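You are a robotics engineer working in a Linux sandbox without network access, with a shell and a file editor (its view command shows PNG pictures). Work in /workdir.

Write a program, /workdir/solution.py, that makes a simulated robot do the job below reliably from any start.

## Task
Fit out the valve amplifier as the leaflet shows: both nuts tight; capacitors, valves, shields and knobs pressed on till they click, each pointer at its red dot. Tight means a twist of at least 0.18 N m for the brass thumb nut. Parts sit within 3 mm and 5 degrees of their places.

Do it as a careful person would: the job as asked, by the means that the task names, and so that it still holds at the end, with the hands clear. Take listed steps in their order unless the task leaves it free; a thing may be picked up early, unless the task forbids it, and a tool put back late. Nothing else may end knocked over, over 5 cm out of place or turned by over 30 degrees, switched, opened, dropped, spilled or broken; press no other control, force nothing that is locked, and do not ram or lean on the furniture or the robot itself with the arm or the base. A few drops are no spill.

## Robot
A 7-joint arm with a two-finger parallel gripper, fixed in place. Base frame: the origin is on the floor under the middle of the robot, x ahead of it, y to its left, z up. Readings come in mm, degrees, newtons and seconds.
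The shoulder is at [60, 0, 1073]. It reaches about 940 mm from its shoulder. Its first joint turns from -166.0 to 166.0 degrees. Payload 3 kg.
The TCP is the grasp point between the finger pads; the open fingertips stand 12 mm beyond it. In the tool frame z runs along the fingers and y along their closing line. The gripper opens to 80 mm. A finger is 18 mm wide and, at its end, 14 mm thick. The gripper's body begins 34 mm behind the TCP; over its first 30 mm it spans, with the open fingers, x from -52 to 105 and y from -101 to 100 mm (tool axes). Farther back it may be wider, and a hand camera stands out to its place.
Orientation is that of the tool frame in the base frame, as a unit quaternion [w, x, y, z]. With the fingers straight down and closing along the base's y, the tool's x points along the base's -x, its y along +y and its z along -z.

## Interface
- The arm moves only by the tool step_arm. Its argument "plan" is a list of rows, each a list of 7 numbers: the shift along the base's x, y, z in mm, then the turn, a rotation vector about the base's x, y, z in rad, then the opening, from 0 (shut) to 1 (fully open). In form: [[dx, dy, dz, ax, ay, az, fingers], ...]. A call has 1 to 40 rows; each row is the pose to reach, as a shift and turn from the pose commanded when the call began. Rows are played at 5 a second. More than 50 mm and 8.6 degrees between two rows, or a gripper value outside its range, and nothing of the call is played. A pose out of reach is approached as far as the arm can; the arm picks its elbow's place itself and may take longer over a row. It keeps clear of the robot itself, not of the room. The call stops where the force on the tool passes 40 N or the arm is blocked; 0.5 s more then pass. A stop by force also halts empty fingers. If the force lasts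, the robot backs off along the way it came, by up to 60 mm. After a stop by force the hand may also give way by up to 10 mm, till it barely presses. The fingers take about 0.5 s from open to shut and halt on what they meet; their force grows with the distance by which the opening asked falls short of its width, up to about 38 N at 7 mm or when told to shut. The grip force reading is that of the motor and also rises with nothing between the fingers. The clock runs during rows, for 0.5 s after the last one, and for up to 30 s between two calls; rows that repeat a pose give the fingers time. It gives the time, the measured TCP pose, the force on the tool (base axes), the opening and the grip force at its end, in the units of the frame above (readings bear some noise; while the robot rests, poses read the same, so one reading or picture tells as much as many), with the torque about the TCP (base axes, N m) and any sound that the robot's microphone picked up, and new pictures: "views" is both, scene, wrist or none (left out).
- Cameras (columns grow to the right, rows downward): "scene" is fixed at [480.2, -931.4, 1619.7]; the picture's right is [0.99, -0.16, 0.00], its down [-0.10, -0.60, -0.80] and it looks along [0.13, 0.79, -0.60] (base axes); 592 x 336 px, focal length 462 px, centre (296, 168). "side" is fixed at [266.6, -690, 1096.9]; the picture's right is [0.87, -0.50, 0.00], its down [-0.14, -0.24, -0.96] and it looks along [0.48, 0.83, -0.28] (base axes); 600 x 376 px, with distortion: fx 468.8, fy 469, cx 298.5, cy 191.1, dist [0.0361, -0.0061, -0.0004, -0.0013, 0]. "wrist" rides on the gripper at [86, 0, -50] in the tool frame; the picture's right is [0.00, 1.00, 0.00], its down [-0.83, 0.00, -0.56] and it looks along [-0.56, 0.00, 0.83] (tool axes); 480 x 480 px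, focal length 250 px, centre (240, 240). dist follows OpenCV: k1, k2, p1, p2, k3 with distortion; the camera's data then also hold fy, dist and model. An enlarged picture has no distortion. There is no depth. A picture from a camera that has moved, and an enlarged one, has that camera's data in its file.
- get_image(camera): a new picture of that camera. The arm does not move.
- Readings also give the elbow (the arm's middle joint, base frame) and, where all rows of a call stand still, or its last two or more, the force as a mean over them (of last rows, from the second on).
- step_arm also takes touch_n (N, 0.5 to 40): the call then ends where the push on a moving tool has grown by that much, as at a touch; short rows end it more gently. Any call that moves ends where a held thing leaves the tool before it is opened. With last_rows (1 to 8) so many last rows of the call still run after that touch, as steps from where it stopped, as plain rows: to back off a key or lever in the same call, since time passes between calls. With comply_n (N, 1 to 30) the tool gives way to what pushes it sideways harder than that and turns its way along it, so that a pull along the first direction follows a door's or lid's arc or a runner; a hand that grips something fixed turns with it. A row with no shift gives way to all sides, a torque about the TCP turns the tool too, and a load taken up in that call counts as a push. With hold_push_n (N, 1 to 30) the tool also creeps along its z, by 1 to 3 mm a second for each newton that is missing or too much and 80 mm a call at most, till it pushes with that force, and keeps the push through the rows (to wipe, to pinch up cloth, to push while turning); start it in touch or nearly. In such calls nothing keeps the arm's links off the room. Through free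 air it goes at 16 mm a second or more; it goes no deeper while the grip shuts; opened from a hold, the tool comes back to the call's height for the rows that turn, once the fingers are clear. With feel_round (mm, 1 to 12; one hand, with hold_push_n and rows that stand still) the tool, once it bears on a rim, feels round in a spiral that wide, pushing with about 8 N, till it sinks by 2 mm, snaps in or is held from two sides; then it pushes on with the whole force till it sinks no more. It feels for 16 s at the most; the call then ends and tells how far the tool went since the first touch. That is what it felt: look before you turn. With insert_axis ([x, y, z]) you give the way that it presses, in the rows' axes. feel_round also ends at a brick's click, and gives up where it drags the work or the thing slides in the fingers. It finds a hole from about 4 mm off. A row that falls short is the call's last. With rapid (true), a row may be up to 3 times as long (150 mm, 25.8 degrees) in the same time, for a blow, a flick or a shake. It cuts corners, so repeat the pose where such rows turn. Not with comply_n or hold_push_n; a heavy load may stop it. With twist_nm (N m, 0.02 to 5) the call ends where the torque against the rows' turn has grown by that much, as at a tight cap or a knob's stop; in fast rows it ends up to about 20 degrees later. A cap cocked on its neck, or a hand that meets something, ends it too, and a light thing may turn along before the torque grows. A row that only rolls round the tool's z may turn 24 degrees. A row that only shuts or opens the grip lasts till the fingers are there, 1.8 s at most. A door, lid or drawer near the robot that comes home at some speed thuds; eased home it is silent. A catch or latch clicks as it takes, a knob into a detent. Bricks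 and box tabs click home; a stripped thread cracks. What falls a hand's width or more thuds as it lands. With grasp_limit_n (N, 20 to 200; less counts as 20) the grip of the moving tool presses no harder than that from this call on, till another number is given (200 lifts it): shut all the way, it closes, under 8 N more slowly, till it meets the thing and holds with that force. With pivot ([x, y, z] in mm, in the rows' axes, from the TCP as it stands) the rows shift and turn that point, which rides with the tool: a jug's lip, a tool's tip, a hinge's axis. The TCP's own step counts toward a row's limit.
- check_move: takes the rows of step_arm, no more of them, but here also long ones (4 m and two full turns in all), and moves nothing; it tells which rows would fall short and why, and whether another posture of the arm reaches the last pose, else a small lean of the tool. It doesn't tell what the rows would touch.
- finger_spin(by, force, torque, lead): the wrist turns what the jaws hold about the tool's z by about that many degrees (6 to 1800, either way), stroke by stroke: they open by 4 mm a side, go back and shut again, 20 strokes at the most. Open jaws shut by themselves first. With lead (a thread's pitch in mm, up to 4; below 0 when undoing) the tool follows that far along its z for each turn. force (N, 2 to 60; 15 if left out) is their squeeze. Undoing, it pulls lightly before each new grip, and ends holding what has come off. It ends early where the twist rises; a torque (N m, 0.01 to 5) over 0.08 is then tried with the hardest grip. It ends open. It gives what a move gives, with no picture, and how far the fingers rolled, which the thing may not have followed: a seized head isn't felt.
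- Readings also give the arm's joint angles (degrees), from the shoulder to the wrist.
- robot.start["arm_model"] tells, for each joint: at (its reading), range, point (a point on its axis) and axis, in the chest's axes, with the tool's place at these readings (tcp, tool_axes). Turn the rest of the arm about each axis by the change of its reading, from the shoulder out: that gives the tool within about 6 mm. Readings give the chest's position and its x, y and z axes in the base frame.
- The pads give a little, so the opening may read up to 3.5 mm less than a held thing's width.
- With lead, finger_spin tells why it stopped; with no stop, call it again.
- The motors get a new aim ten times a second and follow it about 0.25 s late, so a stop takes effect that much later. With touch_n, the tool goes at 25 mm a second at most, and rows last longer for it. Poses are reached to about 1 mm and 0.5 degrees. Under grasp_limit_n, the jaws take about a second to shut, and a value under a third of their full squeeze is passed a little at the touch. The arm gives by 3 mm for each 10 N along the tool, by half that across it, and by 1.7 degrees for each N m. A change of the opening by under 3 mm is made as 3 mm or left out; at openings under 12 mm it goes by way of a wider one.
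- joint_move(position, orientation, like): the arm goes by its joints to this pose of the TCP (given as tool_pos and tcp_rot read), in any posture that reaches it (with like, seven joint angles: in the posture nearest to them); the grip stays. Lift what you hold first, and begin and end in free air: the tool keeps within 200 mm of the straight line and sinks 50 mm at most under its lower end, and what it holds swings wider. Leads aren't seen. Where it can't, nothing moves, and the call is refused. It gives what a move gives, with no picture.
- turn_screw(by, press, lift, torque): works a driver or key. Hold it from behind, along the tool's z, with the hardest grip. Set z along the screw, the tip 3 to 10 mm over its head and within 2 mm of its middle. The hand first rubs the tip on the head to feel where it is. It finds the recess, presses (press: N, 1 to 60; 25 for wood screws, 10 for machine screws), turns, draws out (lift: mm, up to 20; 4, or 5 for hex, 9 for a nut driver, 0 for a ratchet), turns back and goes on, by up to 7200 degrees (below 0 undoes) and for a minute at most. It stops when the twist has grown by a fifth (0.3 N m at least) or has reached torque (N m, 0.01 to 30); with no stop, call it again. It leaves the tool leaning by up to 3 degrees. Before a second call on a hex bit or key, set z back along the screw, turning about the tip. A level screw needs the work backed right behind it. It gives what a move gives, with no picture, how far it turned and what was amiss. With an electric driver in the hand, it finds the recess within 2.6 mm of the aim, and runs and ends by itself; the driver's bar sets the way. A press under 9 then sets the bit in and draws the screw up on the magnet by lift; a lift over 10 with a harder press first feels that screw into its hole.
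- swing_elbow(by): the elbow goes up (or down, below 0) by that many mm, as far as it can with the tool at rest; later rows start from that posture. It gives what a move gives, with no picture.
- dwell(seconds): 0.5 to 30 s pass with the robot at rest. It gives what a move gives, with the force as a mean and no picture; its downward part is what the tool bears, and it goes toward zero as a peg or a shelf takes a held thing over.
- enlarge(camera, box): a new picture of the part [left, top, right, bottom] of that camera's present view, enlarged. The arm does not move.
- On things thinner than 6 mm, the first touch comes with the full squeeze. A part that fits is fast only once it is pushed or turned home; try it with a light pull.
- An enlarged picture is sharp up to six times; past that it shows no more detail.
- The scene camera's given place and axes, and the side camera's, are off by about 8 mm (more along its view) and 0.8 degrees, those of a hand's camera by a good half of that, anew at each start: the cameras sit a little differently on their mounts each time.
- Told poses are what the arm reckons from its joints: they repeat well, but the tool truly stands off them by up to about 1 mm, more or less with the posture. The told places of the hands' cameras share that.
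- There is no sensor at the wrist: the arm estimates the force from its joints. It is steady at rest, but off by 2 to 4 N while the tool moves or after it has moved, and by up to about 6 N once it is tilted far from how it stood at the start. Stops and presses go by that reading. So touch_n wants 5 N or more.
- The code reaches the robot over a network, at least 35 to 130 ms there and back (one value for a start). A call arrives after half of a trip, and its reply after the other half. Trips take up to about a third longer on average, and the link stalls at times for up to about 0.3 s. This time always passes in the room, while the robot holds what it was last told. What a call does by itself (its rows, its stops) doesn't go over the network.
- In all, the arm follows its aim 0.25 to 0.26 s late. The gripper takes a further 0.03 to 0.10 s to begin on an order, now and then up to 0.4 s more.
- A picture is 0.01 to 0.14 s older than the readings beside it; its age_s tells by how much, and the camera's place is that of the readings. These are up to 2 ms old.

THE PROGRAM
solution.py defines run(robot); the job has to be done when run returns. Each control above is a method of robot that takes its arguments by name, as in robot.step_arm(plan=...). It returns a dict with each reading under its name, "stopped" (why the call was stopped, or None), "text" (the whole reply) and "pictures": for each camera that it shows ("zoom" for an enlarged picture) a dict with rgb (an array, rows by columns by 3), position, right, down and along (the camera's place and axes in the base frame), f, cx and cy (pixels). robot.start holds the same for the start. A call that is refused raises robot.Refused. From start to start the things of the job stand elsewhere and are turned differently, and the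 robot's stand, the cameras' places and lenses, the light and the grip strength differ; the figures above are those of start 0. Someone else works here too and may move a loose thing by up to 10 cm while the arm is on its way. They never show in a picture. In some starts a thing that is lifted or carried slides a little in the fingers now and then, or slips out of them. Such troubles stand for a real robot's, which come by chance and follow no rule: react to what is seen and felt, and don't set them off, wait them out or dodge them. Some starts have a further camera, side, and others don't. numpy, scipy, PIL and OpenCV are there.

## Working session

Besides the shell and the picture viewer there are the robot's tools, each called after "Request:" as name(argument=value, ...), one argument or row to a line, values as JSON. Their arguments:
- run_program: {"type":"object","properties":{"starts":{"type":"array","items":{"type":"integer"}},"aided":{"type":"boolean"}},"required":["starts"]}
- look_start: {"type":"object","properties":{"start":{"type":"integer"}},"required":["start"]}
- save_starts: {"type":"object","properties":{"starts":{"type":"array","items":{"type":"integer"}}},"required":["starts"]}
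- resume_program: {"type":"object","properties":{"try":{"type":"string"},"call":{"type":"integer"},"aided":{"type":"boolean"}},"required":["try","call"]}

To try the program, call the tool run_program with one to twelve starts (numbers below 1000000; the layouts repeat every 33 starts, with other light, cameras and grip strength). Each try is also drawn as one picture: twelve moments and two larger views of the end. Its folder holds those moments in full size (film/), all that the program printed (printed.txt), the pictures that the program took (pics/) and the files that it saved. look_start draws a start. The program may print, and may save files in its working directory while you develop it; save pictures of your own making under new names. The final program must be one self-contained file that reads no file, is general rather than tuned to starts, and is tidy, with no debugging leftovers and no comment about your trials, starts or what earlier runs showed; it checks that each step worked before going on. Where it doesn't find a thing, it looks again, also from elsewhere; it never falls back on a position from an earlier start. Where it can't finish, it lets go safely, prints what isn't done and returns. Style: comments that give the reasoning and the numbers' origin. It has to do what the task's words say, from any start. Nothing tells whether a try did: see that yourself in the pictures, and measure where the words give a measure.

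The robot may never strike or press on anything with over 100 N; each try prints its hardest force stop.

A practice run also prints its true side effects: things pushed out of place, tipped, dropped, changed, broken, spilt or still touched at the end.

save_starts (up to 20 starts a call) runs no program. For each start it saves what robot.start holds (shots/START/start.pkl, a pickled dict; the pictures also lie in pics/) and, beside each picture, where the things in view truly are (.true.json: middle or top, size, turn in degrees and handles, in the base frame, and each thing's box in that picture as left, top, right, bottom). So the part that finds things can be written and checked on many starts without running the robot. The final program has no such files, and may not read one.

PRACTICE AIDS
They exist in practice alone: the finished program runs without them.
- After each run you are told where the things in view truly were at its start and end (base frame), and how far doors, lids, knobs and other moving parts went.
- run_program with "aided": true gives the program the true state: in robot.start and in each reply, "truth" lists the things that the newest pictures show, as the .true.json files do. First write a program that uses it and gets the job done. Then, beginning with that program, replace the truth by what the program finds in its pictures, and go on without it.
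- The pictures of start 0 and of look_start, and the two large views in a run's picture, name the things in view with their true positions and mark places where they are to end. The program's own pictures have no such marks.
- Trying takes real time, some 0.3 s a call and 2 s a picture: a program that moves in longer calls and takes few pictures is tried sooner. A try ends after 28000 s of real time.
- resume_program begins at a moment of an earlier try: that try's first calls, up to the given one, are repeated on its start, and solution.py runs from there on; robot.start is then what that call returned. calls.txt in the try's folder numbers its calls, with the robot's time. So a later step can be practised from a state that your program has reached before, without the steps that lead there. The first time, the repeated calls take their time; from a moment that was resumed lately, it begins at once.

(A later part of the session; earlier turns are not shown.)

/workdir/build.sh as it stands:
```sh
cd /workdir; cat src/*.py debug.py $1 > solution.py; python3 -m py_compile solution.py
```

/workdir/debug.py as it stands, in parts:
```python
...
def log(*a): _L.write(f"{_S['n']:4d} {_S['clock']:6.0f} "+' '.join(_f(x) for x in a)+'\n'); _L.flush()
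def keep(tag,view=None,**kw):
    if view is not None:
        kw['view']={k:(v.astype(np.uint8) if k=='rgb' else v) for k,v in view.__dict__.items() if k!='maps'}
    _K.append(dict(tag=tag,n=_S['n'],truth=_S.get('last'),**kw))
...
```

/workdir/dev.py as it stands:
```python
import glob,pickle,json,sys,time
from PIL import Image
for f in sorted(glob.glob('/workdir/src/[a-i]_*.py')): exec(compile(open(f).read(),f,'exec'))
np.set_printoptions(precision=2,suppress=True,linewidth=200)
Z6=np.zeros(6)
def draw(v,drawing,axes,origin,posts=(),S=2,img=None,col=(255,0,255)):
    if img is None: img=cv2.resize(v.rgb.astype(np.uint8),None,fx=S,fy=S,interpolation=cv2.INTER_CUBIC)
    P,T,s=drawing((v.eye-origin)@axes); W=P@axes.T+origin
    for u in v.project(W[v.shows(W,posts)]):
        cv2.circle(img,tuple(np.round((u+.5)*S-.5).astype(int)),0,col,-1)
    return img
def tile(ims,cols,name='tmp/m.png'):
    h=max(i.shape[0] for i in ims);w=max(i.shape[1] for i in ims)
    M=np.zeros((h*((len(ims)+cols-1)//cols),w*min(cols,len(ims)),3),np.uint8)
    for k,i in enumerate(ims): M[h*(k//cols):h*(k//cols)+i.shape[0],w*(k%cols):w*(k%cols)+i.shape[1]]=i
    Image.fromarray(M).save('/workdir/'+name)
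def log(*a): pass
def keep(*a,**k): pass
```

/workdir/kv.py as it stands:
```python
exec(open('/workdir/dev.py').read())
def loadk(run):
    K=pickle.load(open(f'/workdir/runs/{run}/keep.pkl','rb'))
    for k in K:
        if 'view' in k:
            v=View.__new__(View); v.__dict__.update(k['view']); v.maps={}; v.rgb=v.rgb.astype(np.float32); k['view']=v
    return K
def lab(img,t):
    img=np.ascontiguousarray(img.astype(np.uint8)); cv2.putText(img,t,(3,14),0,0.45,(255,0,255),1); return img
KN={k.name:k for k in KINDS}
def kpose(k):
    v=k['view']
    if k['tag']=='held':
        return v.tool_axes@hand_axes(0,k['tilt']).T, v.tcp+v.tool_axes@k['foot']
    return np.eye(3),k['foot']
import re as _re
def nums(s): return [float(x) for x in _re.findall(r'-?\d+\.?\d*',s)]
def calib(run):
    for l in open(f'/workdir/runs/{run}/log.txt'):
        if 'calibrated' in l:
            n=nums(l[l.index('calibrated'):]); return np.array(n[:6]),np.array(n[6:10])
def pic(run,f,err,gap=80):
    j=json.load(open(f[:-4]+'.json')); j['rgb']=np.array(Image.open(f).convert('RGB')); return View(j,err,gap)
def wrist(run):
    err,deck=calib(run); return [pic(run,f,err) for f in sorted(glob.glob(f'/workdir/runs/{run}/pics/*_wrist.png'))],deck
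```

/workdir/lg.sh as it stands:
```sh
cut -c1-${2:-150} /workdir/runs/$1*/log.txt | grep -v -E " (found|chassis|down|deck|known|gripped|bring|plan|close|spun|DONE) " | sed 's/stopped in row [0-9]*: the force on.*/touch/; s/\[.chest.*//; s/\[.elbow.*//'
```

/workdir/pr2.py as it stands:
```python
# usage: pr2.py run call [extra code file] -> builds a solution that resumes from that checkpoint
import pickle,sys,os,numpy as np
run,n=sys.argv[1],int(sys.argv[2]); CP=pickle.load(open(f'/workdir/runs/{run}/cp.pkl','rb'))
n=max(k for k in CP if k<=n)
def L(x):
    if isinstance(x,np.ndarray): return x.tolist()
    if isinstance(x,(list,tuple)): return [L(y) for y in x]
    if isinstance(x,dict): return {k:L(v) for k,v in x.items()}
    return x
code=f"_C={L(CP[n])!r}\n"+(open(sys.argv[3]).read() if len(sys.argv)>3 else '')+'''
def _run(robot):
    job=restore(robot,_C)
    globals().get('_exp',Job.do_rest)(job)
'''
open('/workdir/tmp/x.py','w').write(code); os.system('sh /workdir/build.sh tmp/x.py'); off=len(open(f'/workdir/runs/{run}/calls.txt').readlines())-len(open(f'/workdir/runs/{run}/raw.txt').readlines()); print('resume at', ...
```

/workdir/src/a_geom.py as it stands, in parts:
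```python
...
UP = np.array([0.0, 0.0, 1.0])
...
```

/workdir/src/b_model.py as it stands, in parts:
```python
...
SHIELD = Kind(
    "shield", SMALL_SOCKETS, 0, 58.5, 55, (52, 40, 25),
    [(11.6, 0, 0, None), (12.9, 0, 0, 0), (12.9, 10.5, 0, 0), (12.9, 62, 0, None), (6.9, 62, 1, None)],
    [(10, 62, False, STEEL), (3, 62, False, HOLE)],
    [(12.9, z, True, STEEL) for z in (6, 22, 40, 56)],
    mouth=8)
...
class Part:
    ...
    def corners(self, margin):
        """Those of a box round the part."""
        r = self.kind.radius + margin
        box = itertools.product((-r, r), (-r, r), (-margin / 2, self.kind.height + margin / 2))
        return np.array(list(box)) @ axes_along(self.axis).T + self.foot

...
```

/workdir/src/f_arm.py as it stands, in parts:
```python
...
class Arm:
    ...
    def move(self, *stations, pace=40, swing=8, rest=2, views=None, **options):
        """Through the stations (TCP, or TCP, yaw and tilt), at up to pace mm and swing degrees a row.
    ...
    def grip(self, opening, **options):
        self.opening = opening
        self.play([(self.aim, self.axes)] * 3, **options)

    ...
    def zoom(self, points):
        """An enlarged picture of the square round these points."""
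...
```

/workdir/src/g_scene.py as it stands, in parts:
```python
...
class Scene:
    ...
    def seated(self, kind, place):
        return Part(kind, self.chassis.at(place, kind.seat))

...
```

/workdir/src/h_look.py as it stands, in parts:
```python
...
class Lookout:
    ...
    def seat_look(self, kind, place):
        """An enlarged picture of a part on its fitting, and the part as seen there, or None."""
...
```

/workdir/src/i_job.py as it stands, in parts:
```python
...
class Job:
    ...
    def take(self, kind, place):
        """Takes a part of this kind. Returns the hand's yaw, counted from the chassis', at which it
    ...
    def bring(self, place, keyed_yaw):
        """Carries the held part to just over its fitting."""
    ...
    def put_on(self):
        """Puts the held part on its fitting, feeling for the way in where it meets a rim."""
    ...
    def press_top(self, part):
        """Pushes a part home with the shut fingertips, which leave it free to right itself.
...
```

Request:
run_program(
  starts=[0,2,5,10],
  aided=true,
)

```text
start 0: the program ran to its end; ended at 4833 s after 1065 calls; force stops 1, the hardest at 40 N; side effects: va shield2 is still touched; picture: runs/027_start0/film.png
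truly, at the start (base frame, mm): amplifier chassis middle [698.0, 122.0, 794.0], turned -92.0 degrees; ring transformer middle [799.0, -148.0, 763.0], turned -91.0 degrees; clamp disc middle [719.0, -147.0, 749.0], turned -91.0 degrees; ring transformer middle [798.0, -252.0, 763.0], turned -91.0 degrees; clamp disc middle [718.0, -251.0, 749.0], turned -91.0 degrees; small valve middle [666.0, 502.0, 773.0], turned -90.0 degrees; valve shield middle [598.0, 502.0, 776.0], turned -90.0 degrees; small valve middle [666.0, 430.0, 773.0], turned -90.0 degrees; valve shield middle [598.0, 430.0, 776.0], turned -90.0 degrees; small valve middle [666.0, 358.0, 773.0], turned -90.0 degrees; valve shield middle [598.0, 358.0, 776.0], turned -90.0 degrees; rectifier valve middle [734.0, 502.0, 791.0], turned -90.0 degrees; power valve middle [734.0, 430.0, 786.0], turned -90.0 degrees; power valve middle [734.0, 358.0, 786.0], turned -90.0 degrees; can capacitor middle [802.0, 502.0, 770.0], turned -90.0 degrees; can capacitor middle [802.0, 358.0, 770.0], turned -90.0 degrees
truly, at the end (base frame, mm): amplifier chassis middle [697.0, 122.0, 794.0], turned -91.0 degrees; ring transformer middle [754.0, 6.0, 810.0], turned -59.0 degrees; clamp disc middle [754.0, 7.0, 832.0], turned -38.0 degrees; ring transformer middle [761.0, 237.0, 810.0], turned -43.0 degrees; clamp disc middle [761.0, 236.0, 832.0], turned -40.0 degrees; small valve middle [634.0, 249.0, 822.0], turned -40.0 degrees; valve shield middle [539.0, 502.0, 776.0], turned -90.0 degrees; small valve middle [633.0, 196.0, 822.0], turned -141.0 degrees; valve shield middle [539.0, 430.0, 776.0], turned -90.0 degrees; small valve middle [631.0, 143.0, 822.0], turned -96.0 degrees; valve shield middle [658.0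, 115.0, 1078.0], turned -124.0 degrees; rectifier valve middle [664.0, 143.0, 809.0], turned -27.0 degrees; power valve middle [693.0, 123.0, 835.0], turned -117.0 degrees; power valve middle [691.0, 48.0, 835.0], turned -118.0 degrees; can capacitor middle [762.0, 151.0, 817.0], turned -72.0 degrees; can capacitor middle [760.0, 91.0, 817.0], turned -98.0 degrees
Trouble: the shield is not home.
Trouble: a shield is not to be found.
Trouble: a shield is not to be found.
Trouble: there is no way to take the shield.
Trouble: there is no way to take the shield.
Trouble: there is no way to take the shield.
Trouble: there is no way to take the shield.
Trouble: there is no way to take the shield.
Trouble: there is no way to take the shield.
Trouble: there is no way to take the shield.
Given up: there is no way to take the shield.
Not fitted: shield, shield, shield, knob, knob, knob.

start 2: the program ran to its end; ended at 3215 s after 745 calls; force stops 2, the hardest at 40 N; side effects: va shield1 is still touched; picture: runs/027_start2/film.png
truly, at the start (base frame, mm): amplifier chassis middle [667.0, 12.0, 794.0], turned -90.0 degrees; ring transformer middle [755.0, -248.0, 763.0], turned -92.0 degrees; clamp disc middle [675.0, -246.0, 749.0], turned -92.0 degrees; ring transformer middle [752.0, -352.0, 763.0], turned -92.0 degrees; clamp disc middle [672.0, -350.0, 749.0], turned -92.0 degrees; small valve middle [616.0, 402.0, 773.0], turned -90.0 degrees; valve shield middle [548.0, 402.0, 776.0], turned -90.0 degrees; small valve middle [616.0, 330.0, 773.0], turned -90.0 degrees; valve shield middle [548.0, 330.0, 776.0], turned -90.0 degrees; small valve middle [616.0, 258.0, 773.0], turned -90.0 degrees; valve shield middle [548.0,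 258.0, 776.0], turned -90.0 degrees; rectifier valve middle [684.0, 402.0, 791.0], turned -90.0 degrees; power valve middle [684.0, 330.0, 786.0], turned -90.0 degrees; power valve middle [684.0, 258.0, 786.0], turned -90.0 degrees; can capacitor middle [752.0, 402.0, 770.0], turned -90.0 degrees; can capacitor middle [752.0, 258.0, 770.0], turned -90.0 degrees
truly, at the end (base frame, mm): amplifier chassis middle [667.0, 13.0, 794.0], turned -89.0 degrees; ring transformer middle [728.0, -101.0, 810.0], turned -71.0 degrees; clamp disc middle [729.0, -102.0, 832.0], turned -160.0 degrees; ring transformer middle [726.0, 129.0, 810.0], turned -53.0 degrees; clamp disc middle [726.0, 128.0, 832.0], turned -41.0 degrees; small valve middle [600.0, 137.0, 822.0], turned -162.0 degrees; valve shield middle [548.0, 402.0, 776.0], turned -90.0 degrees; small valve middle [601.0, 85.0, 822.0], turned -161.0 degrees; valve shield middle [630.0, 11.0, 1079.0], turned -134.0 degrees; small valve middle [601.0, 31.0, 822.0], turned -97.0 degrees; valve shield middle [601.0, 31.0, 823.0], turned -119.0 degrees; rectifier valve middle [724.0, 72.0, 810.0], turned -65.0 degrees; power valve middle [663.0, 13.0, 834.0], turned -117.0 degrees; power valve middle [664.0, -62.0, 835.0], turned -118.0 degrees; can capacitor middle [731.0, 43.0, 817.0], turned -82.0 degrees; can capacitor middle [732.0, -16.0, 817.0], turned -97.0 degrees
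Trouble: the arm was stopped on its way (stopped in row 6: the held thing left the tool).
Trouble: the shield is not home.
Trouble: a shield is not to be found.
Trouble: there is no way to take the shield.
Trouble: there is no way to take the shield.
Trouble: there is no way to take the shield.
Trouble: there is no way to take the shield.
Trouble: there is no way to take the shield.
Trouble: there is no way to take the shield.
Trouble: there is no way to take the shield.
Given up: there is no way to take the shield.
Not fitted: shield, shield, knob, knob, knob.

start 5: the program ran to its end; ended at 1136 s after 347 calls; force stops 0; side effects: none; picture: runs/027_start5/film.png
truly, at the start (base frame, mm): amplifier chassis middle [601.0, 64.0, 794.0], turned -93.0 degrees; ring transformer middle [684.0, -222.0, 763.0], turned -92.0 degrees; clamp disc middle [604.0, -220.0, 749.0], turned -92.0 degrees; ring transformer middle [680.0, -326.0, 763.0], turned -92.0 degrees; clamp disc middle [600.0, -323.0, 749.0], turned -92.0 degrees; small valve middle [572.0, 454.0, 773.0], turned -92.0 degrees; valve shield middle [504.0, 457.0, 776.0], turned -92.0 degrees; small valve middle [569.0, 382.0, 773.0], turned -92.0 degrees; valve shield middle [501.0, 385.0, 776.0], turned -92.0 degrees; small valve middle [567.0, 310.0, 773.0], turned -92.0 degrees; valve shield middle [499.0, 313.0, 776.0], turned -92.0 degrees; rectifier valve middle [640.0, 452.0, 791.0], turned -92.0 degrees; power valve middle [637.0, 380.0, 786.0], turned -92.0 degrees; power valve middle [634.0, 308.0, 786.0], turned -92.0 degrees; can capacitor middle [708.0, 449.0, 770.0], turned -92.0 degrees; can capacitor middle [702.0, 305.0, 770.0], turned -92.0 degrees
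truly, at the end (base frame, mm): amplifier chassis middle [601.0, 64.0, 794.0], turned -93.0 degrees; ring transformer middle [657.0, -54.0, 810.0], turned -57.0 degrees; clamp disc middle [655.0, -54.0, 832.0], turned -55.0 degrees; ring transformer middle [666.0, 176.0, 810.0], turned -48.0 degrees; clamp disc middle [667.0, 177.0, 832.0], turned -31.0 degrees; small valve middle [541.0, 192.0, 822.0], turned -43.0 degrees; valve shield middle [541.0, 192.0, 823.0], turned -51.0 degrees; small valve middle [539.0, 139.0, 822.0], turned -174.0 degrees; valve shield middle [539.0, 139.0, 823.0], turned 176.0 degrees; small valve middle [536.0, 86.0, 822.0], turned -101.0 degrees; valve shield middle [536.0, 86.0, 823.0], turned -138.0 degrees; rectifier valve middle [601.0, 139.0, 839.0], turned -115.0 degrees; power valve middle [597.0, 64.0, 835.0], turned -123.0 degrees; power valve middle [593.0, -11.0, 835.0], turned -123.0 degrees; can capacitor middle [667.0, 91.0, 817.0], turned -89.0 degrees; can capacitor middle [664.0, 31.0, 817.0], turned -94.0 degrees
The amplifier is fitted out.

start 10: the program ran to its end; ended at 1413 s after 415 calls; force stops 1, the hardest at 40 N; side effects: none; picture: runs/027_start10/film.png
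truly, at the start (base frame, mm): amplifier chassis middle [685.0, 110.0, 794.0], turned -84.0 degrees; ring transformer middle [760.0, -157.0, 763.0], turned -85.0 degrees; clamp disc middle [681.0, -164.0, 749.0], turned -85.0 degrees; ring transformer middle [769.0, -260.0, 763.0], turned -85.0 degrees; clamp disc middle [690.0, -267.0, 749.0], turned -85.0 degrees; small valve middle [616.0, 502.0, 773.0], turned -90.0 degrees; valve shield middle [548.0, 502.0, 776.0], turned -90.0 degrees; small valve middle [616.0, 430.0, 773.0], turned -90.0 degrees; valve shield middle [548.0, 430.0, 776.0], turned -90.0 degrees; small valve middle [616.0, 358.0, 773.0], turned -90.0 degrees; valve shield middle [548.0, 358.0, 776.0], turned -90.0 degrees; rectifier valve middle [684.0, 502.0, 791.0], turned -90.0 degrees; power valve middle [684.0, 430.0, 786.0], turned -90.0 degrees; power valve middle [684.0, 358.0, 786.0], turned -90.0 degrees; can capacitor middle [752.0, 502.0, 770.0], turned -90.0 degrees; can capacitor middle [752.0, 358.0, 770.0], turned -90.0 degrees
truly, at the end (base frame, mm): amplifier chassis middle [685.0, 110.0, 794.0], turned -84.0 degrees; ring transformer middle [757.0, 3.0, 810.0], turned -62.0 degrees; clamp disc middle [758.0, 2.0, 832.0], turned -40.0 degrees; ring transformer middle [732.0, 231.0, 810.0], turned -36.0 degrees; clamp disc middle [731.0, 231.0, 832.0], turned -46.0 degrees; small valve middle [606.0, 227.0, 822.0], turned -166.0 degrees; valve shield middle [606.0, 228.0, 823.0], turned -177.0 degrees; small valve middle [611.0, 175.0, 822.0], turned -144.0 degrees; valve shield middle [611.0, 175.0, 823.0], turned -171.0 degrees; small valve middle [617.0, 122.0, 822.0], turned -88.0 degrees; valve shield middle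 [617.0, 122.0, 823.0], turned -128.0 degrees; rectifier valve middle [673.0, 185.0, 839.0], turned -124.0 degrees; power valve middle [681.0, 110.0, 835.0], turned -119.0 degrees; power valve middle [689.0, 36.0, 835.0], turned -120.0 degrees; can capacitor middle [746.0, 147.0, 818.0], turned -122.0 degrees; can capacitor middle [752.0, 87.0, 817.0], turned -42.0 degrees
Trouble: the clamp disc is not where it was.
Trouble: the arm was stopped on its way (stopped in row 6: the held thing left the tool).
The amplifier is fitted out.
```

```bash
cd /workdir; for s in 0 2; do echo == $s; n=$(grep -n "DONE small valve (-66, 125)" runs/027_start$s/log.txt | cut -d: -f1); tail -n +$n runs/027_start$s/log.txt | head -32 | cut -c1-170 | grep -v -E " (down|deck|known|bring|close|shown) " | sed 's/stopped in row [0-9]*: the force on.*/touch/; s/\[.chest.*//; s/\[.elbow.*//'; done; grep -n "hardest" runs/027_start0/raw.txt | head -1 | cut -c1-300
```

```text
== 0
 241    913 DONE small valve (-66, 125)
 241    913 plan shield 10.80 41.94 0
 247    924 gripped 24.90 17.90 [-0.3, 0.8, 2.2]
 251    938 lowered 8.37 [0.0, -0.7, 0.8] touch
 252    942 felt 2 1.77 False [0.0, -0.3, 2.3] 
 256    947 seat shield [ 1.07 -0.78  1.3 ] 0.26 0.05
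 259    955 TROUBLE the shield is not home
 263    968 candidates shield [(0.22, [496.0, 316.0, 771.0], 0), (0.2, [674.0, 49.0, 823.0], 0), (0.17, [479.0, 20.0, 771.0], 0), (0.16, [712.0, -19.0, 823.0], 0), (0.14,
 269   1002 inspected shield [632.99 145.12 824.51] 0.41 -> shield [620.45 162.93 823.33] 50.28 -76.98 0.18
 275   1027 inspected shield [496.41 316.09 770.72] 0.00 -> shield [506.31 299.26 776.81] 145.63 140.57 0.10
 281   1053 inspected shield [674.05  49.18 823.26] 0.00 -> shield [690.85  46.58 814.26] 4.64 123.22 0.00
 287   1076 inspected shield [712.48 -19.4  822.63] 0.00 -> shield [727.43 -20.64 817.94] 148.88 30.71 0.20
 291   1101 candidates shield [(0.21, [601.0, 277.0, 752.0], 92), (0.19, [487.0, 98.0, 771.0], 0), (0.17, [717.0, 101.0, 803.0], 91), (0.17, [443.0, 287.0, 770.0], 0), (0
 297   1136 inspected shield [601.43 276.64 751.97] 91.53 -> shield [611.67 263.48 754.38] 71.62 95.86 0.00
 303   1156 inspected shield [716.54 100.78 803.49] 91.38 -> shield [726.07 110.34 807.25] 131.01 -160.19 0.17
 309   1180 inspected shield [722.13  -1.03 822.55] 0.00 -> shield [717.87   7.92 824.35] 40.08 149.06 0.16
 313   1205 candidates shield [(0.37, [632.0, 217.0, 803.0], 93), (0.28, [647.0, 203.0, 807.0], 80), (0.28, [630.0, 170.0, 806.0], 93), (0.26, [653.0, 128.0, 804.0], 86),
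 319   1237 inspected shield [631.84 216.56 803.05] 93.31 -> shield [631.95 200.   797.59] 99.57 -1.53 0.00
 325   1261 inspected shield [647.24 203.43 806.88] 80.50 -> shield [649.03 206.37 804.92] 129.22 19.86 0.35
== 2
 231    887 DONE small valve (-66, 125)
 231    887 plan shield 10.75 32.96 0
 237    898 gripped 25.60 18.40 [-0.2, -0.2, 0.6]
 241    912 lowered 8.21 [-0.6, -0.7, 1.0] touch
 242    916 felt 2 1.41 False [-1.3, -0.5, 4.6] 
 246    922 seat shield [-0.38 -0.33  1.33] 0.97 0.77
 250    930 pressed top 0.21 True
 251    932 off [ 2.11 -0.14  5.69] 0.49
 251    932 DONE shield (-66, 19)
 251    932 plan shield 13.74 39.18 -5
 257    943 gripped 25.60 18.80 [-0.6, -1.4, 2.7]
 258    945 TROUBLE the arm was stopped on its way (stopped in row 6: the held thing left the tool)
 262    958 tray [649.56 332.44 745.13   0.41] 0.92
 262    958 candidates shield [(0.68, [547.0, 332.0, 775.0], 0), (0.28, [676.0, 205.0, 756.0], 85), (0.27, [600.0, 205.0, 756.0], 87), (0.23, [605.0, 163.0, 803.0], 88), 
 268    990 inspected shield [547.74 331.3  775.83] 0.00 -> shield [546.79 331.83 775.39] 0.45 24.10 0.82
 268    990 plan shield 13.74 39.28 -5
 274   1014 gripped 25.10 17.90 [1.0, 0.0, -0.2]
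 278   1028 lowered 29.12 [-1.7, 1.8, -0.6] touch
 279   1032 felt 2 8.42 False [0.0, 0.4, -0.1] 
237:237 906.9 step_arm {'hold_push_n': 30, 'insert_axis': [0, 0, -1], 'feel_round': 2} [633.2, 251.4, 833.4] F[0.4, -1.4, 0.1] T[0.32, 0.04, 0.27] g19.7 j[8.7, 33.6, 15.6, 110.0, -15.1, 38.2, -54.7] ['the tool went since the first touch: [0.0, 0.3, -5.9]', 'heard: snap', 'stops so far: 1, the hardes
```

```bash
cd /workdir; f(){ sed -n "$2p" runs/027_start$1/raw.txt | sed 's/j\[[^]]*\]//; s/"joints allow[^"]*"//; s/T\[[^]]*\]//; s/step_arm//; s/.stops so far[^N]*N.,*//' | cut -c1-200; }; f 0 245,260; f 2 272,287; grep -h HEARD runs/027_start[02]/log.txt | head -5 | cut -c1-200; cat > tmp/k1.py <<'E'
exec(open('/workdir/kv.py').read())
ims=[]
for run,a,b in(('027_start0',240,264),('027_start2',270,292)):
    K=[k for k in loadk(run) if a<=k['n']<=b and 'view' in k and k['tag'] in('close','seat','survey')][:3]
    ims+=[lab(cv2.resize(k['view'].rgb,(440,440)),k['tag']+str(k['n'])) for k in K]
tile(ims,3)
E
python3 tmp/k1.py
```

```text
245 919.1  {} [537.9, 359.6, 826.8] F[0.0, 0.6, 0.1]  g37.7  []
246 921.9  {'touch_n': 7} [538.2, 359.6, 799.9] F[-1.1, 0.3, 0.3]  g37.7  []
247 923.7  {'grasp_limit_n': 20} [538.2, 359.5, 800.0] F[-0.3, 0.8, 2.2]  g24.9  []
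248 931.4  {'views': 'wrist'} [630.1, 145.0, 956.4] F[-0.6, 0.8, 0.8]  g24.9  []
249 931.4 get_image {'camera': 'scene'} None FNone TNone gNone jNone ['taken']
250 933.9  {} [630.7, 144.8, 912.2] F[-0.5, -0.7, 1.1]  g24.9  []
251 938.2  {'touch_n': 6} [631.4, 144.2, 855.0] F[0.0, -0.7, 0.8]  g24.9  [ "stopped in row 18: the force on the tool changed by as much as was asked; the commanded pose now lies on the row's line, as
252 941.7  {'hold_push_n': 12, 'insert_axis': [0, 0, -1], 'feel_round': 2} [631.9, 145.7, 848.4] F[0.0, -0.3, 2.3]  g24.9  ['the tool went since the first touch: [0.7, 1.5, -6.8]',  'stopped in row 8:
253 943.0  {} [632.1, 144.8, 847.9] F[0.5, -3.1, 1.4]  g35.7  []
254 945.9  {'touch_n': 8} [632.1, 145.9, 872.6] F[-0.9, -1.7, -0.8]  g36.0  []
255 947.3  {} [632.0, 145.7, 882.8] F[1.1, 0.2, -2.0]  g36.0  []
256 947.3 enlarge {'camera': 'wrist', 'box': [169, 190, 307, 328]} None FNone TNone gNone jNone ['3.48 times; it has an f, cx and cy of its own']
257 950.5  {} [631.4, 144.0, 877.9] F[-0.4, -0.6, -0.3]  g25.2  []
258 953.3  {'touch_n': 6} [631.0, 144.1, 862.0] F[0.3, -0.4, 0.9]  g25.2  []
259 955.3  {} [631.0, 144.0, 883.9] F[-0.7, -0.2, -1.0]  g25.2  []
260 959.4  {'views': 'wrist'} [621.2, 161.5, 1054.5] F[-1.3, -0.4, -1.0]  g25.2  []
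272 1009.7  {} [547.3, 330.3, 827.4] F[-0.2, 0.2, -1.0]  g38.0  []
273 1012.5  {'touch_n': 7} [547.4, 330.8, 800.4] F[0.0, 0.3, 0.0]  g38.0  []
274 1014.5  {'grasp_limit_n': 20} [547.5, 330.7, 800.9] F[1.0, 0.0, -0.2]  g25.1  []
275 1022.6  {'views': 'wrist'} [601.0, 84.4, 956.6] F[-0.5, 0.2, -0.3]  g25.1  []
276 1022.6 get_image {'camera': 'scene'} None FNone TNone gNone jNone ['taken']
277 1024.9  {} [601.4, 84.0, 913.4] F[0.1, -0.5, 1.7]  g25.1  []
278 1028.1  {'touch_n': 6} [601.0, 84.3, 876.3] F[-1.7, 1.8, -0.6]  g25.1  [ "stopped in row 13: the force on the tool changed by as much as was asked; the commanded pose now lies on the row's line, a
279 1031.8  {'hold_push_n': 12, 'insert_axis': [0, 0, -1], 'feel_round': 2} [599.3, 86.8, 855.6] F[0.0, 0.4, -0.1]  g25.3  ['the tool went since the first touch: [-1.5, 1.9, -18.5]',  'stopped in row 
280 1046.5  {'hold_push_n': 12, 'insert_axis': [0, 0, -1], 'feel_round': 3} [599.1, 87.8, 849.0] F[0.3, -1.5, 2.0]  g25.1  ['the tool went since the first touch: [-0.2, 0.9, -6.8]',  'stopped in row 8
281 1048.3  {} [598.9, 87.6, 848.5] F[-1.3, -1.6, -0.7]  g35.7  []
282 1051.1  {'touch_n': 8} [599.0, 87.7, 872.8] F[-0.2, -1.0, -2.5]  g36.1  []
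283 1052.5  {} [599.4, 87.8, 882.5] F[-1.1, -0.7, -1.1]  g36.1  []
284 1052.5 enlarge {'camera': 'wrist', 'box': [154, 166, 314, 326]} None FNone TNone gNone jNone ['3.00 times; it has an f, cx and cy of its own']
285 1056.8  {} [601.9, 83.9, 878.7] F[-0.9, -0.7, 0.1]  g25.3  []
286 1059.7  {'touch_n': 6} [601.9, 84.2, 862.9] F[-1.1, -1.1, -0.7]  g25.3  []
287 1061.6  {} [601.6, 84.1, 884.6] F[-0.3, -1.7, -2.3]  g25.3  []
 471   1943 HEARD ['heard: pop', 'stops so far: 1, the hardest at 40 N']
 389   1526 HEARD ['heard: pop', 'stops so far: 2, the hardest at 40 N']
```

View /workdir/tmp/m.png

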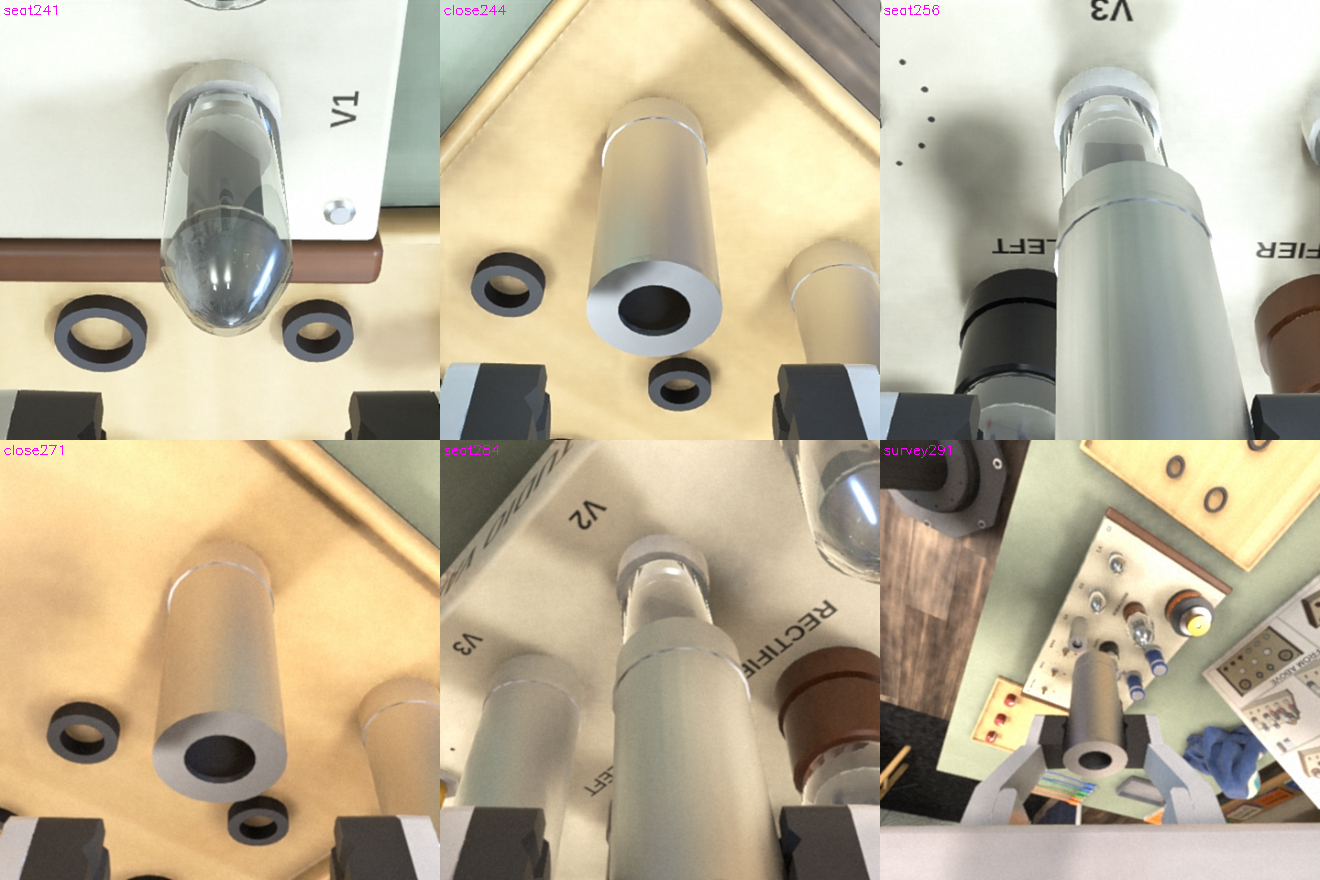

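```bash
cd /workdir; for r in 026_start1 027_start5 027_start10; do grep -A9 "plan shield" runs/$r/log.txt | grep -E "gripped|felt|seat|lowered" | awk '{printf "%s %s %s %s | ", $3,$4,$5,$(NF-1)} /seat/{print ""}' | cut -c1-150; done; cat > tmp/e4.py <<'E'
def _exp(job):
    arm,scene,lk=job.arm,job.scene,job.lookout
    for place in SHIELD.places:
        job.bring(place,job.take(SHIELD,place)); job.put_on()
        for g in (31,36,41,46,51):
            arm.grip(g); log('open',g,arm.gap,arm.reply['wrist_force'],arm.tcp,arm.reply['gripper_force'])
            keep('open',view=arm.zoom(scene.seated(SHIELD,place).corners(25)))
        scene.hold=None
        arm.move(arm.aim+35*UP,pace=5,touch_n=8)
        v,seen=lk.seat_look(SHIELD,place)
        if not seen: return
        job.press_top(scene.seated(SHIELD,place)); scene.fitted.append((SHIELD,place))
E
python3 pr2.py 027_start0 241 tmp/e4.py
```

```text
gripped 25.20 18.50 1.0, | lowered 1.34 [-1.8, got | seat shield [-0.03 0.98 | 
gripped 25.60 18.10 0.1, | lowered 0.78 [-0.4, got | seat shield [-0.35 0.95 | 
gripped 25.80 18.00 -0.2, | lowered 0.98 [-1.6, got | seat shield [ 0.99 | 
gripped 25.40 19.40 -1.8, | lowered 0.47 [-0.1, got | seat shield [ 0.97 | 
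gripped 25.00 19.40 -2.2, | lowered 7.36 [-0.4, got | felt 2 0.66 measured | seat shield [-1.23 0.94 | 
gripped 25.40 19.40 -1.5, | lowered 1.37 [0.1, got | seat shield [0.16 0.99 | 
gripped 25.40 18.30 0.0, | lowered 7.26 [2.1, got | felt 2 0.46 measured | seat shield [0.42 0.98 | 
gripped 25.40 20.20 0.3, | lowered 1.66 [1.1, got | seat shield [-1.11 0.95 | 
gripped 25.90 19.10 -0.7, | lowered 8.22 [1.5, got | felt 2 2.23 measured | seat shield [ 0.99 | 
resume at 241 fitted 14
```

Request:
resume_program(
  try="027_start0",
  call=241,
)

```text
start 0: the program ran to its end; ended at 1061 s after 83 calls; force stops 1, the hardest at 40 N; side effects: none; picture: runs/028_start0/film.png
truly, at the start (base frame, mm): amplifier chassis middle [698.0, 122.0, 794.0], turned -92.0 degrees; ring transformer middle [799.0, -148.0, 763.0], turned -91.0 degrees; clamp disc middle [719.0, -147.0, 749.0], turned -91.0 degrees; ring transformer middle [798.0, -252.0, 763.0], turned -91.0 degrees; clamp disc middle [718.0, -251.0, 749.0], turned -91.0 degrees; small valve middle [666.0, 502.0, 773.0], turned -90.0 degrees; valve shield middle [598.0, 502.0, 776.0], turned -90.0 degrees; small valve middle [666.0, 430.0, 773.0], turned -90.0 degrees; valve shield middle [598.0, 430.0, 776.0], turned -90.0 degrees; small valve middle [666.0, 358.0, 773.0], turned -90.0 degrees; valve shield middle [598.0, 358.0, 776.0], turned -90.0 degrees; rectifier valve middle [734.0, 502.0, 791.0], turned -90.0 degrees; power valve middle [734.0, 430.0, 786.0], turned -90.0 degrees; power valve middle [734.0, 358.0, 786.0], turned -90.0 degrees; can capacitor middle [802.0, 502.0, 770.0], turned -90.0 degrees; can capacitor middle [802.0, 358.0, 770.0], turned -90.0 degrees
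truly, at the end (base frame, mm): amplifier chassis middle [697.0, 123.0, 794.0], turned -91.0 degrees; ring transformer middle [754.0, 6.0, 810.0], turned -59.0 degrees; clamp disc middle [754.0, 7.0, 832.0], turned -38.0 degrees; ring transformer middle [761.0, 237.0, 810.0], turned -43.0 degrees; clamp disc middle [761.0, 236.0, 832.0], turned -40.0 degrees; small valve middle [634.0, 249.0, 822.0], turned -40.0 degrees; valve shield middle [634.0, 249.0, 823.0], turned -52.0 degrees; small valve middle [633.0, 196.0, 822.0], turned -141.0 degrees; valve shield middle [633.0, 196.0, 823.0], turned -180.0 degrees; small valve middle [632.0, 143.0, 822.0], turned -96.0 degrees; valve shield middle [632.0, 143.0, 823.0], turned -136.0 degrees; rectifier valve middle [695.0, 198.0, 840.0], turned -112.0 degrees; power valve middle [693.0, 123.0, 835.0], turned -117.0 degrees; power valve middle [691.0, 48.0, 834.0], turned -118.0 degrees; can capacitor middle [762.0, 151.0, 817.0], turned -72.0 degrees; can capacitor middle [760.0, 91.0, 817.0], turned -98.0 degrees
```

```bash
cd /workdir; grep -E "gripped|open|seat|felt|lowered|pressed" runs/028_start0/log.txt | cut -c1-110; cat > tmp/k1.py <<'E'
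exec(open('/workdir/kv.py').read())
K=[k for k in loadk('028_start0') if k['tag']=='open']
tile([lab(cv2.resize(k['view'].rgb,(280,280)),k['tag']+str(k['n'])) for k in K],5)
E
python3 tmp/k1.py
```

```text
   7    924 gripped 25.20 18.70 [0.2, 1.0, 0.8]
  11    939 lowered 1.41 [-0.1, 0.8, 0.6] stopped in row 20: the force on the tool changed by as much as was a
  12    940 open 31 31.00 [0.3, 0.3, 0.0] [631.4  143.95 848.11] 0.30
  14    942 open 36 36.00 [0.3, 0.3, 0.0] [631.4  143.85 848.01] 0.10
  16    943 open 41 41.20 [0.3, 0.2, -0.1] [631.4  143.85 848.01] 0.10
  18    945 open 46 46.10 [0.4, 0.2, -0.1] [631.4  143.85 848.01] 0.10
  20    946 open 51 51.00 [0.3, 0.2, -0.1] [631.4  143.85 848.01] 0.00
  23    949 seat shield [-0.13  0.3   1.25] 1.00 0.91
  27    958 pressed top 0.61 True
  34    970 gripped 25.20 18.80 [-0.5, 0.3, 0.8]
  38    985 lowered 7.67 [0.0, 0.2, 1.0] stopped in row 18: the force on the tool changed by as much as was as
  39    991 felt 2 0.97 False [0.1, -0.7, 2.9] ['chest axes: [[1.0, 0.0, 0.0], [0.0, 1.0, 0.0], [0.0, 0.0, 1.0
  40    992 open 31 31.00 [0.6, -0.3, 0.1] [631.89 198.07 847.71] 0.00
  42    993 open 36 36.00 [0.1, 0.3, -0.2] [631.89 198.07 847.51] 0.10
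  44    995 open 41 41.20 [0.1, 0.3, -0.3] [631.99 198.07 847.51] 0.10
  46    996 open 46 46.10 [0.0, 0.3, -0.3] [631.89 198.07 847.51] 0.10
  48    998 open 51 51.00 [0.0, 0.3, -0.3] [631.99 198.07 847.51] 0.00
  51   1001 seat shield [ 0.41 -0.02  1.02] 0.99 0.99
  55   1011 pressed top 0.77 True
  62   1024 gripped 25.80 19.00 [0.1, -0.5, 1.1]
  66   1039 lowered 0.96 [-0.2, -0.1, 2.5] stopped in row 20: the force on the tool changed by as much as was 
  67   1040 open 31 30.70 [-0.3, 0.1, 2.0] [634.2  249.87 847.71] 0.00
  69   1042 open 36 35.70 [-0.3, 0.0, 2.0] [634.2  249.87 847.71] 0.00
  71   1044 open 41 40.60 [-0.2, 0.0, 1.9] [634.2  249.87 847.71] 0.00
  73   1045 open 46 45.80 [-0.3, -0.1, 1.9] [634.2  249.87 847.71] 0.10
  75   1046 open 51 50.80 [-0.3, -0.1, 1.9] [634.2  249.87 847.71] 0.00
  78   1050 seat shield [-0.28 -0.1   1.16] 1.00 0.92
  82   1059 pressed top 0.56 True
```

View /workdir/tmp/m.png

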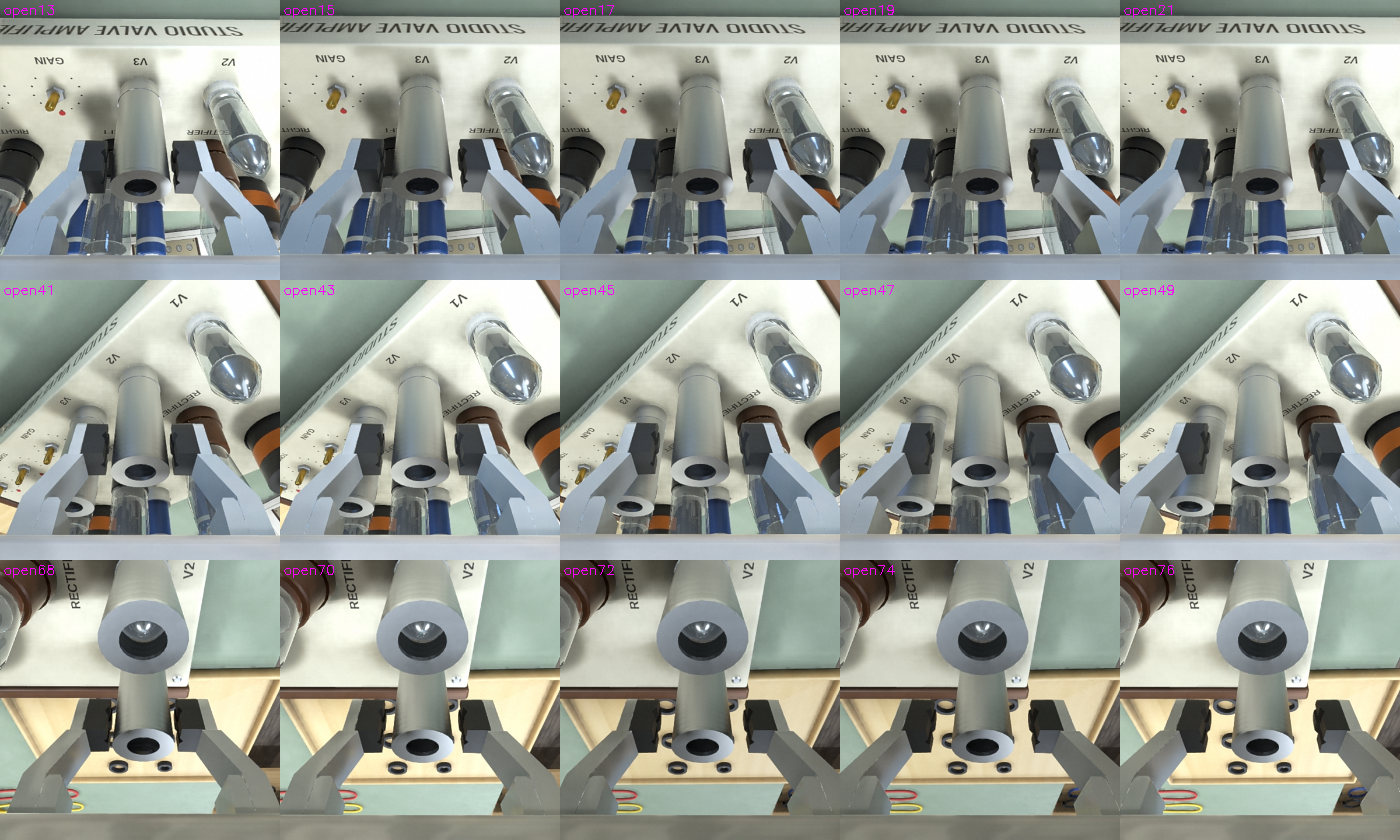

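```bash
cd /workdir; ls; wc -l src/*; cat build.sh
```

```text
__pycache__
build.sh
debug.py
dev.py
ed.py
kv.py
lg.sh
lib0.py
mont.py
old
pics
pr.sh
pr2.py
runs
shots
solution.py
src
start0
sumlog.py
t1.py
t10.py
t11.py
t12.py
t13.py
t14.py
t15.py
t16.py
t2.py
t3.py
t4.py
t5.py
t6.py
t7.py
t8.py
t9.py
tmp
vis0.py
   81 src/a_geom.py
  263 src/b_model.py
  223 src/c_see.py
  272 src/d_find.py
   65 src/e_hand.py
  120 src/f_arm.py
  202 src/g_scene.py
  270 src/h_look.py
  407 src/i_job.py
 1903 total
cd /workdir; cat src/*.py debug.py $1 > solution.py; python3 -m py_compile solution.py
```

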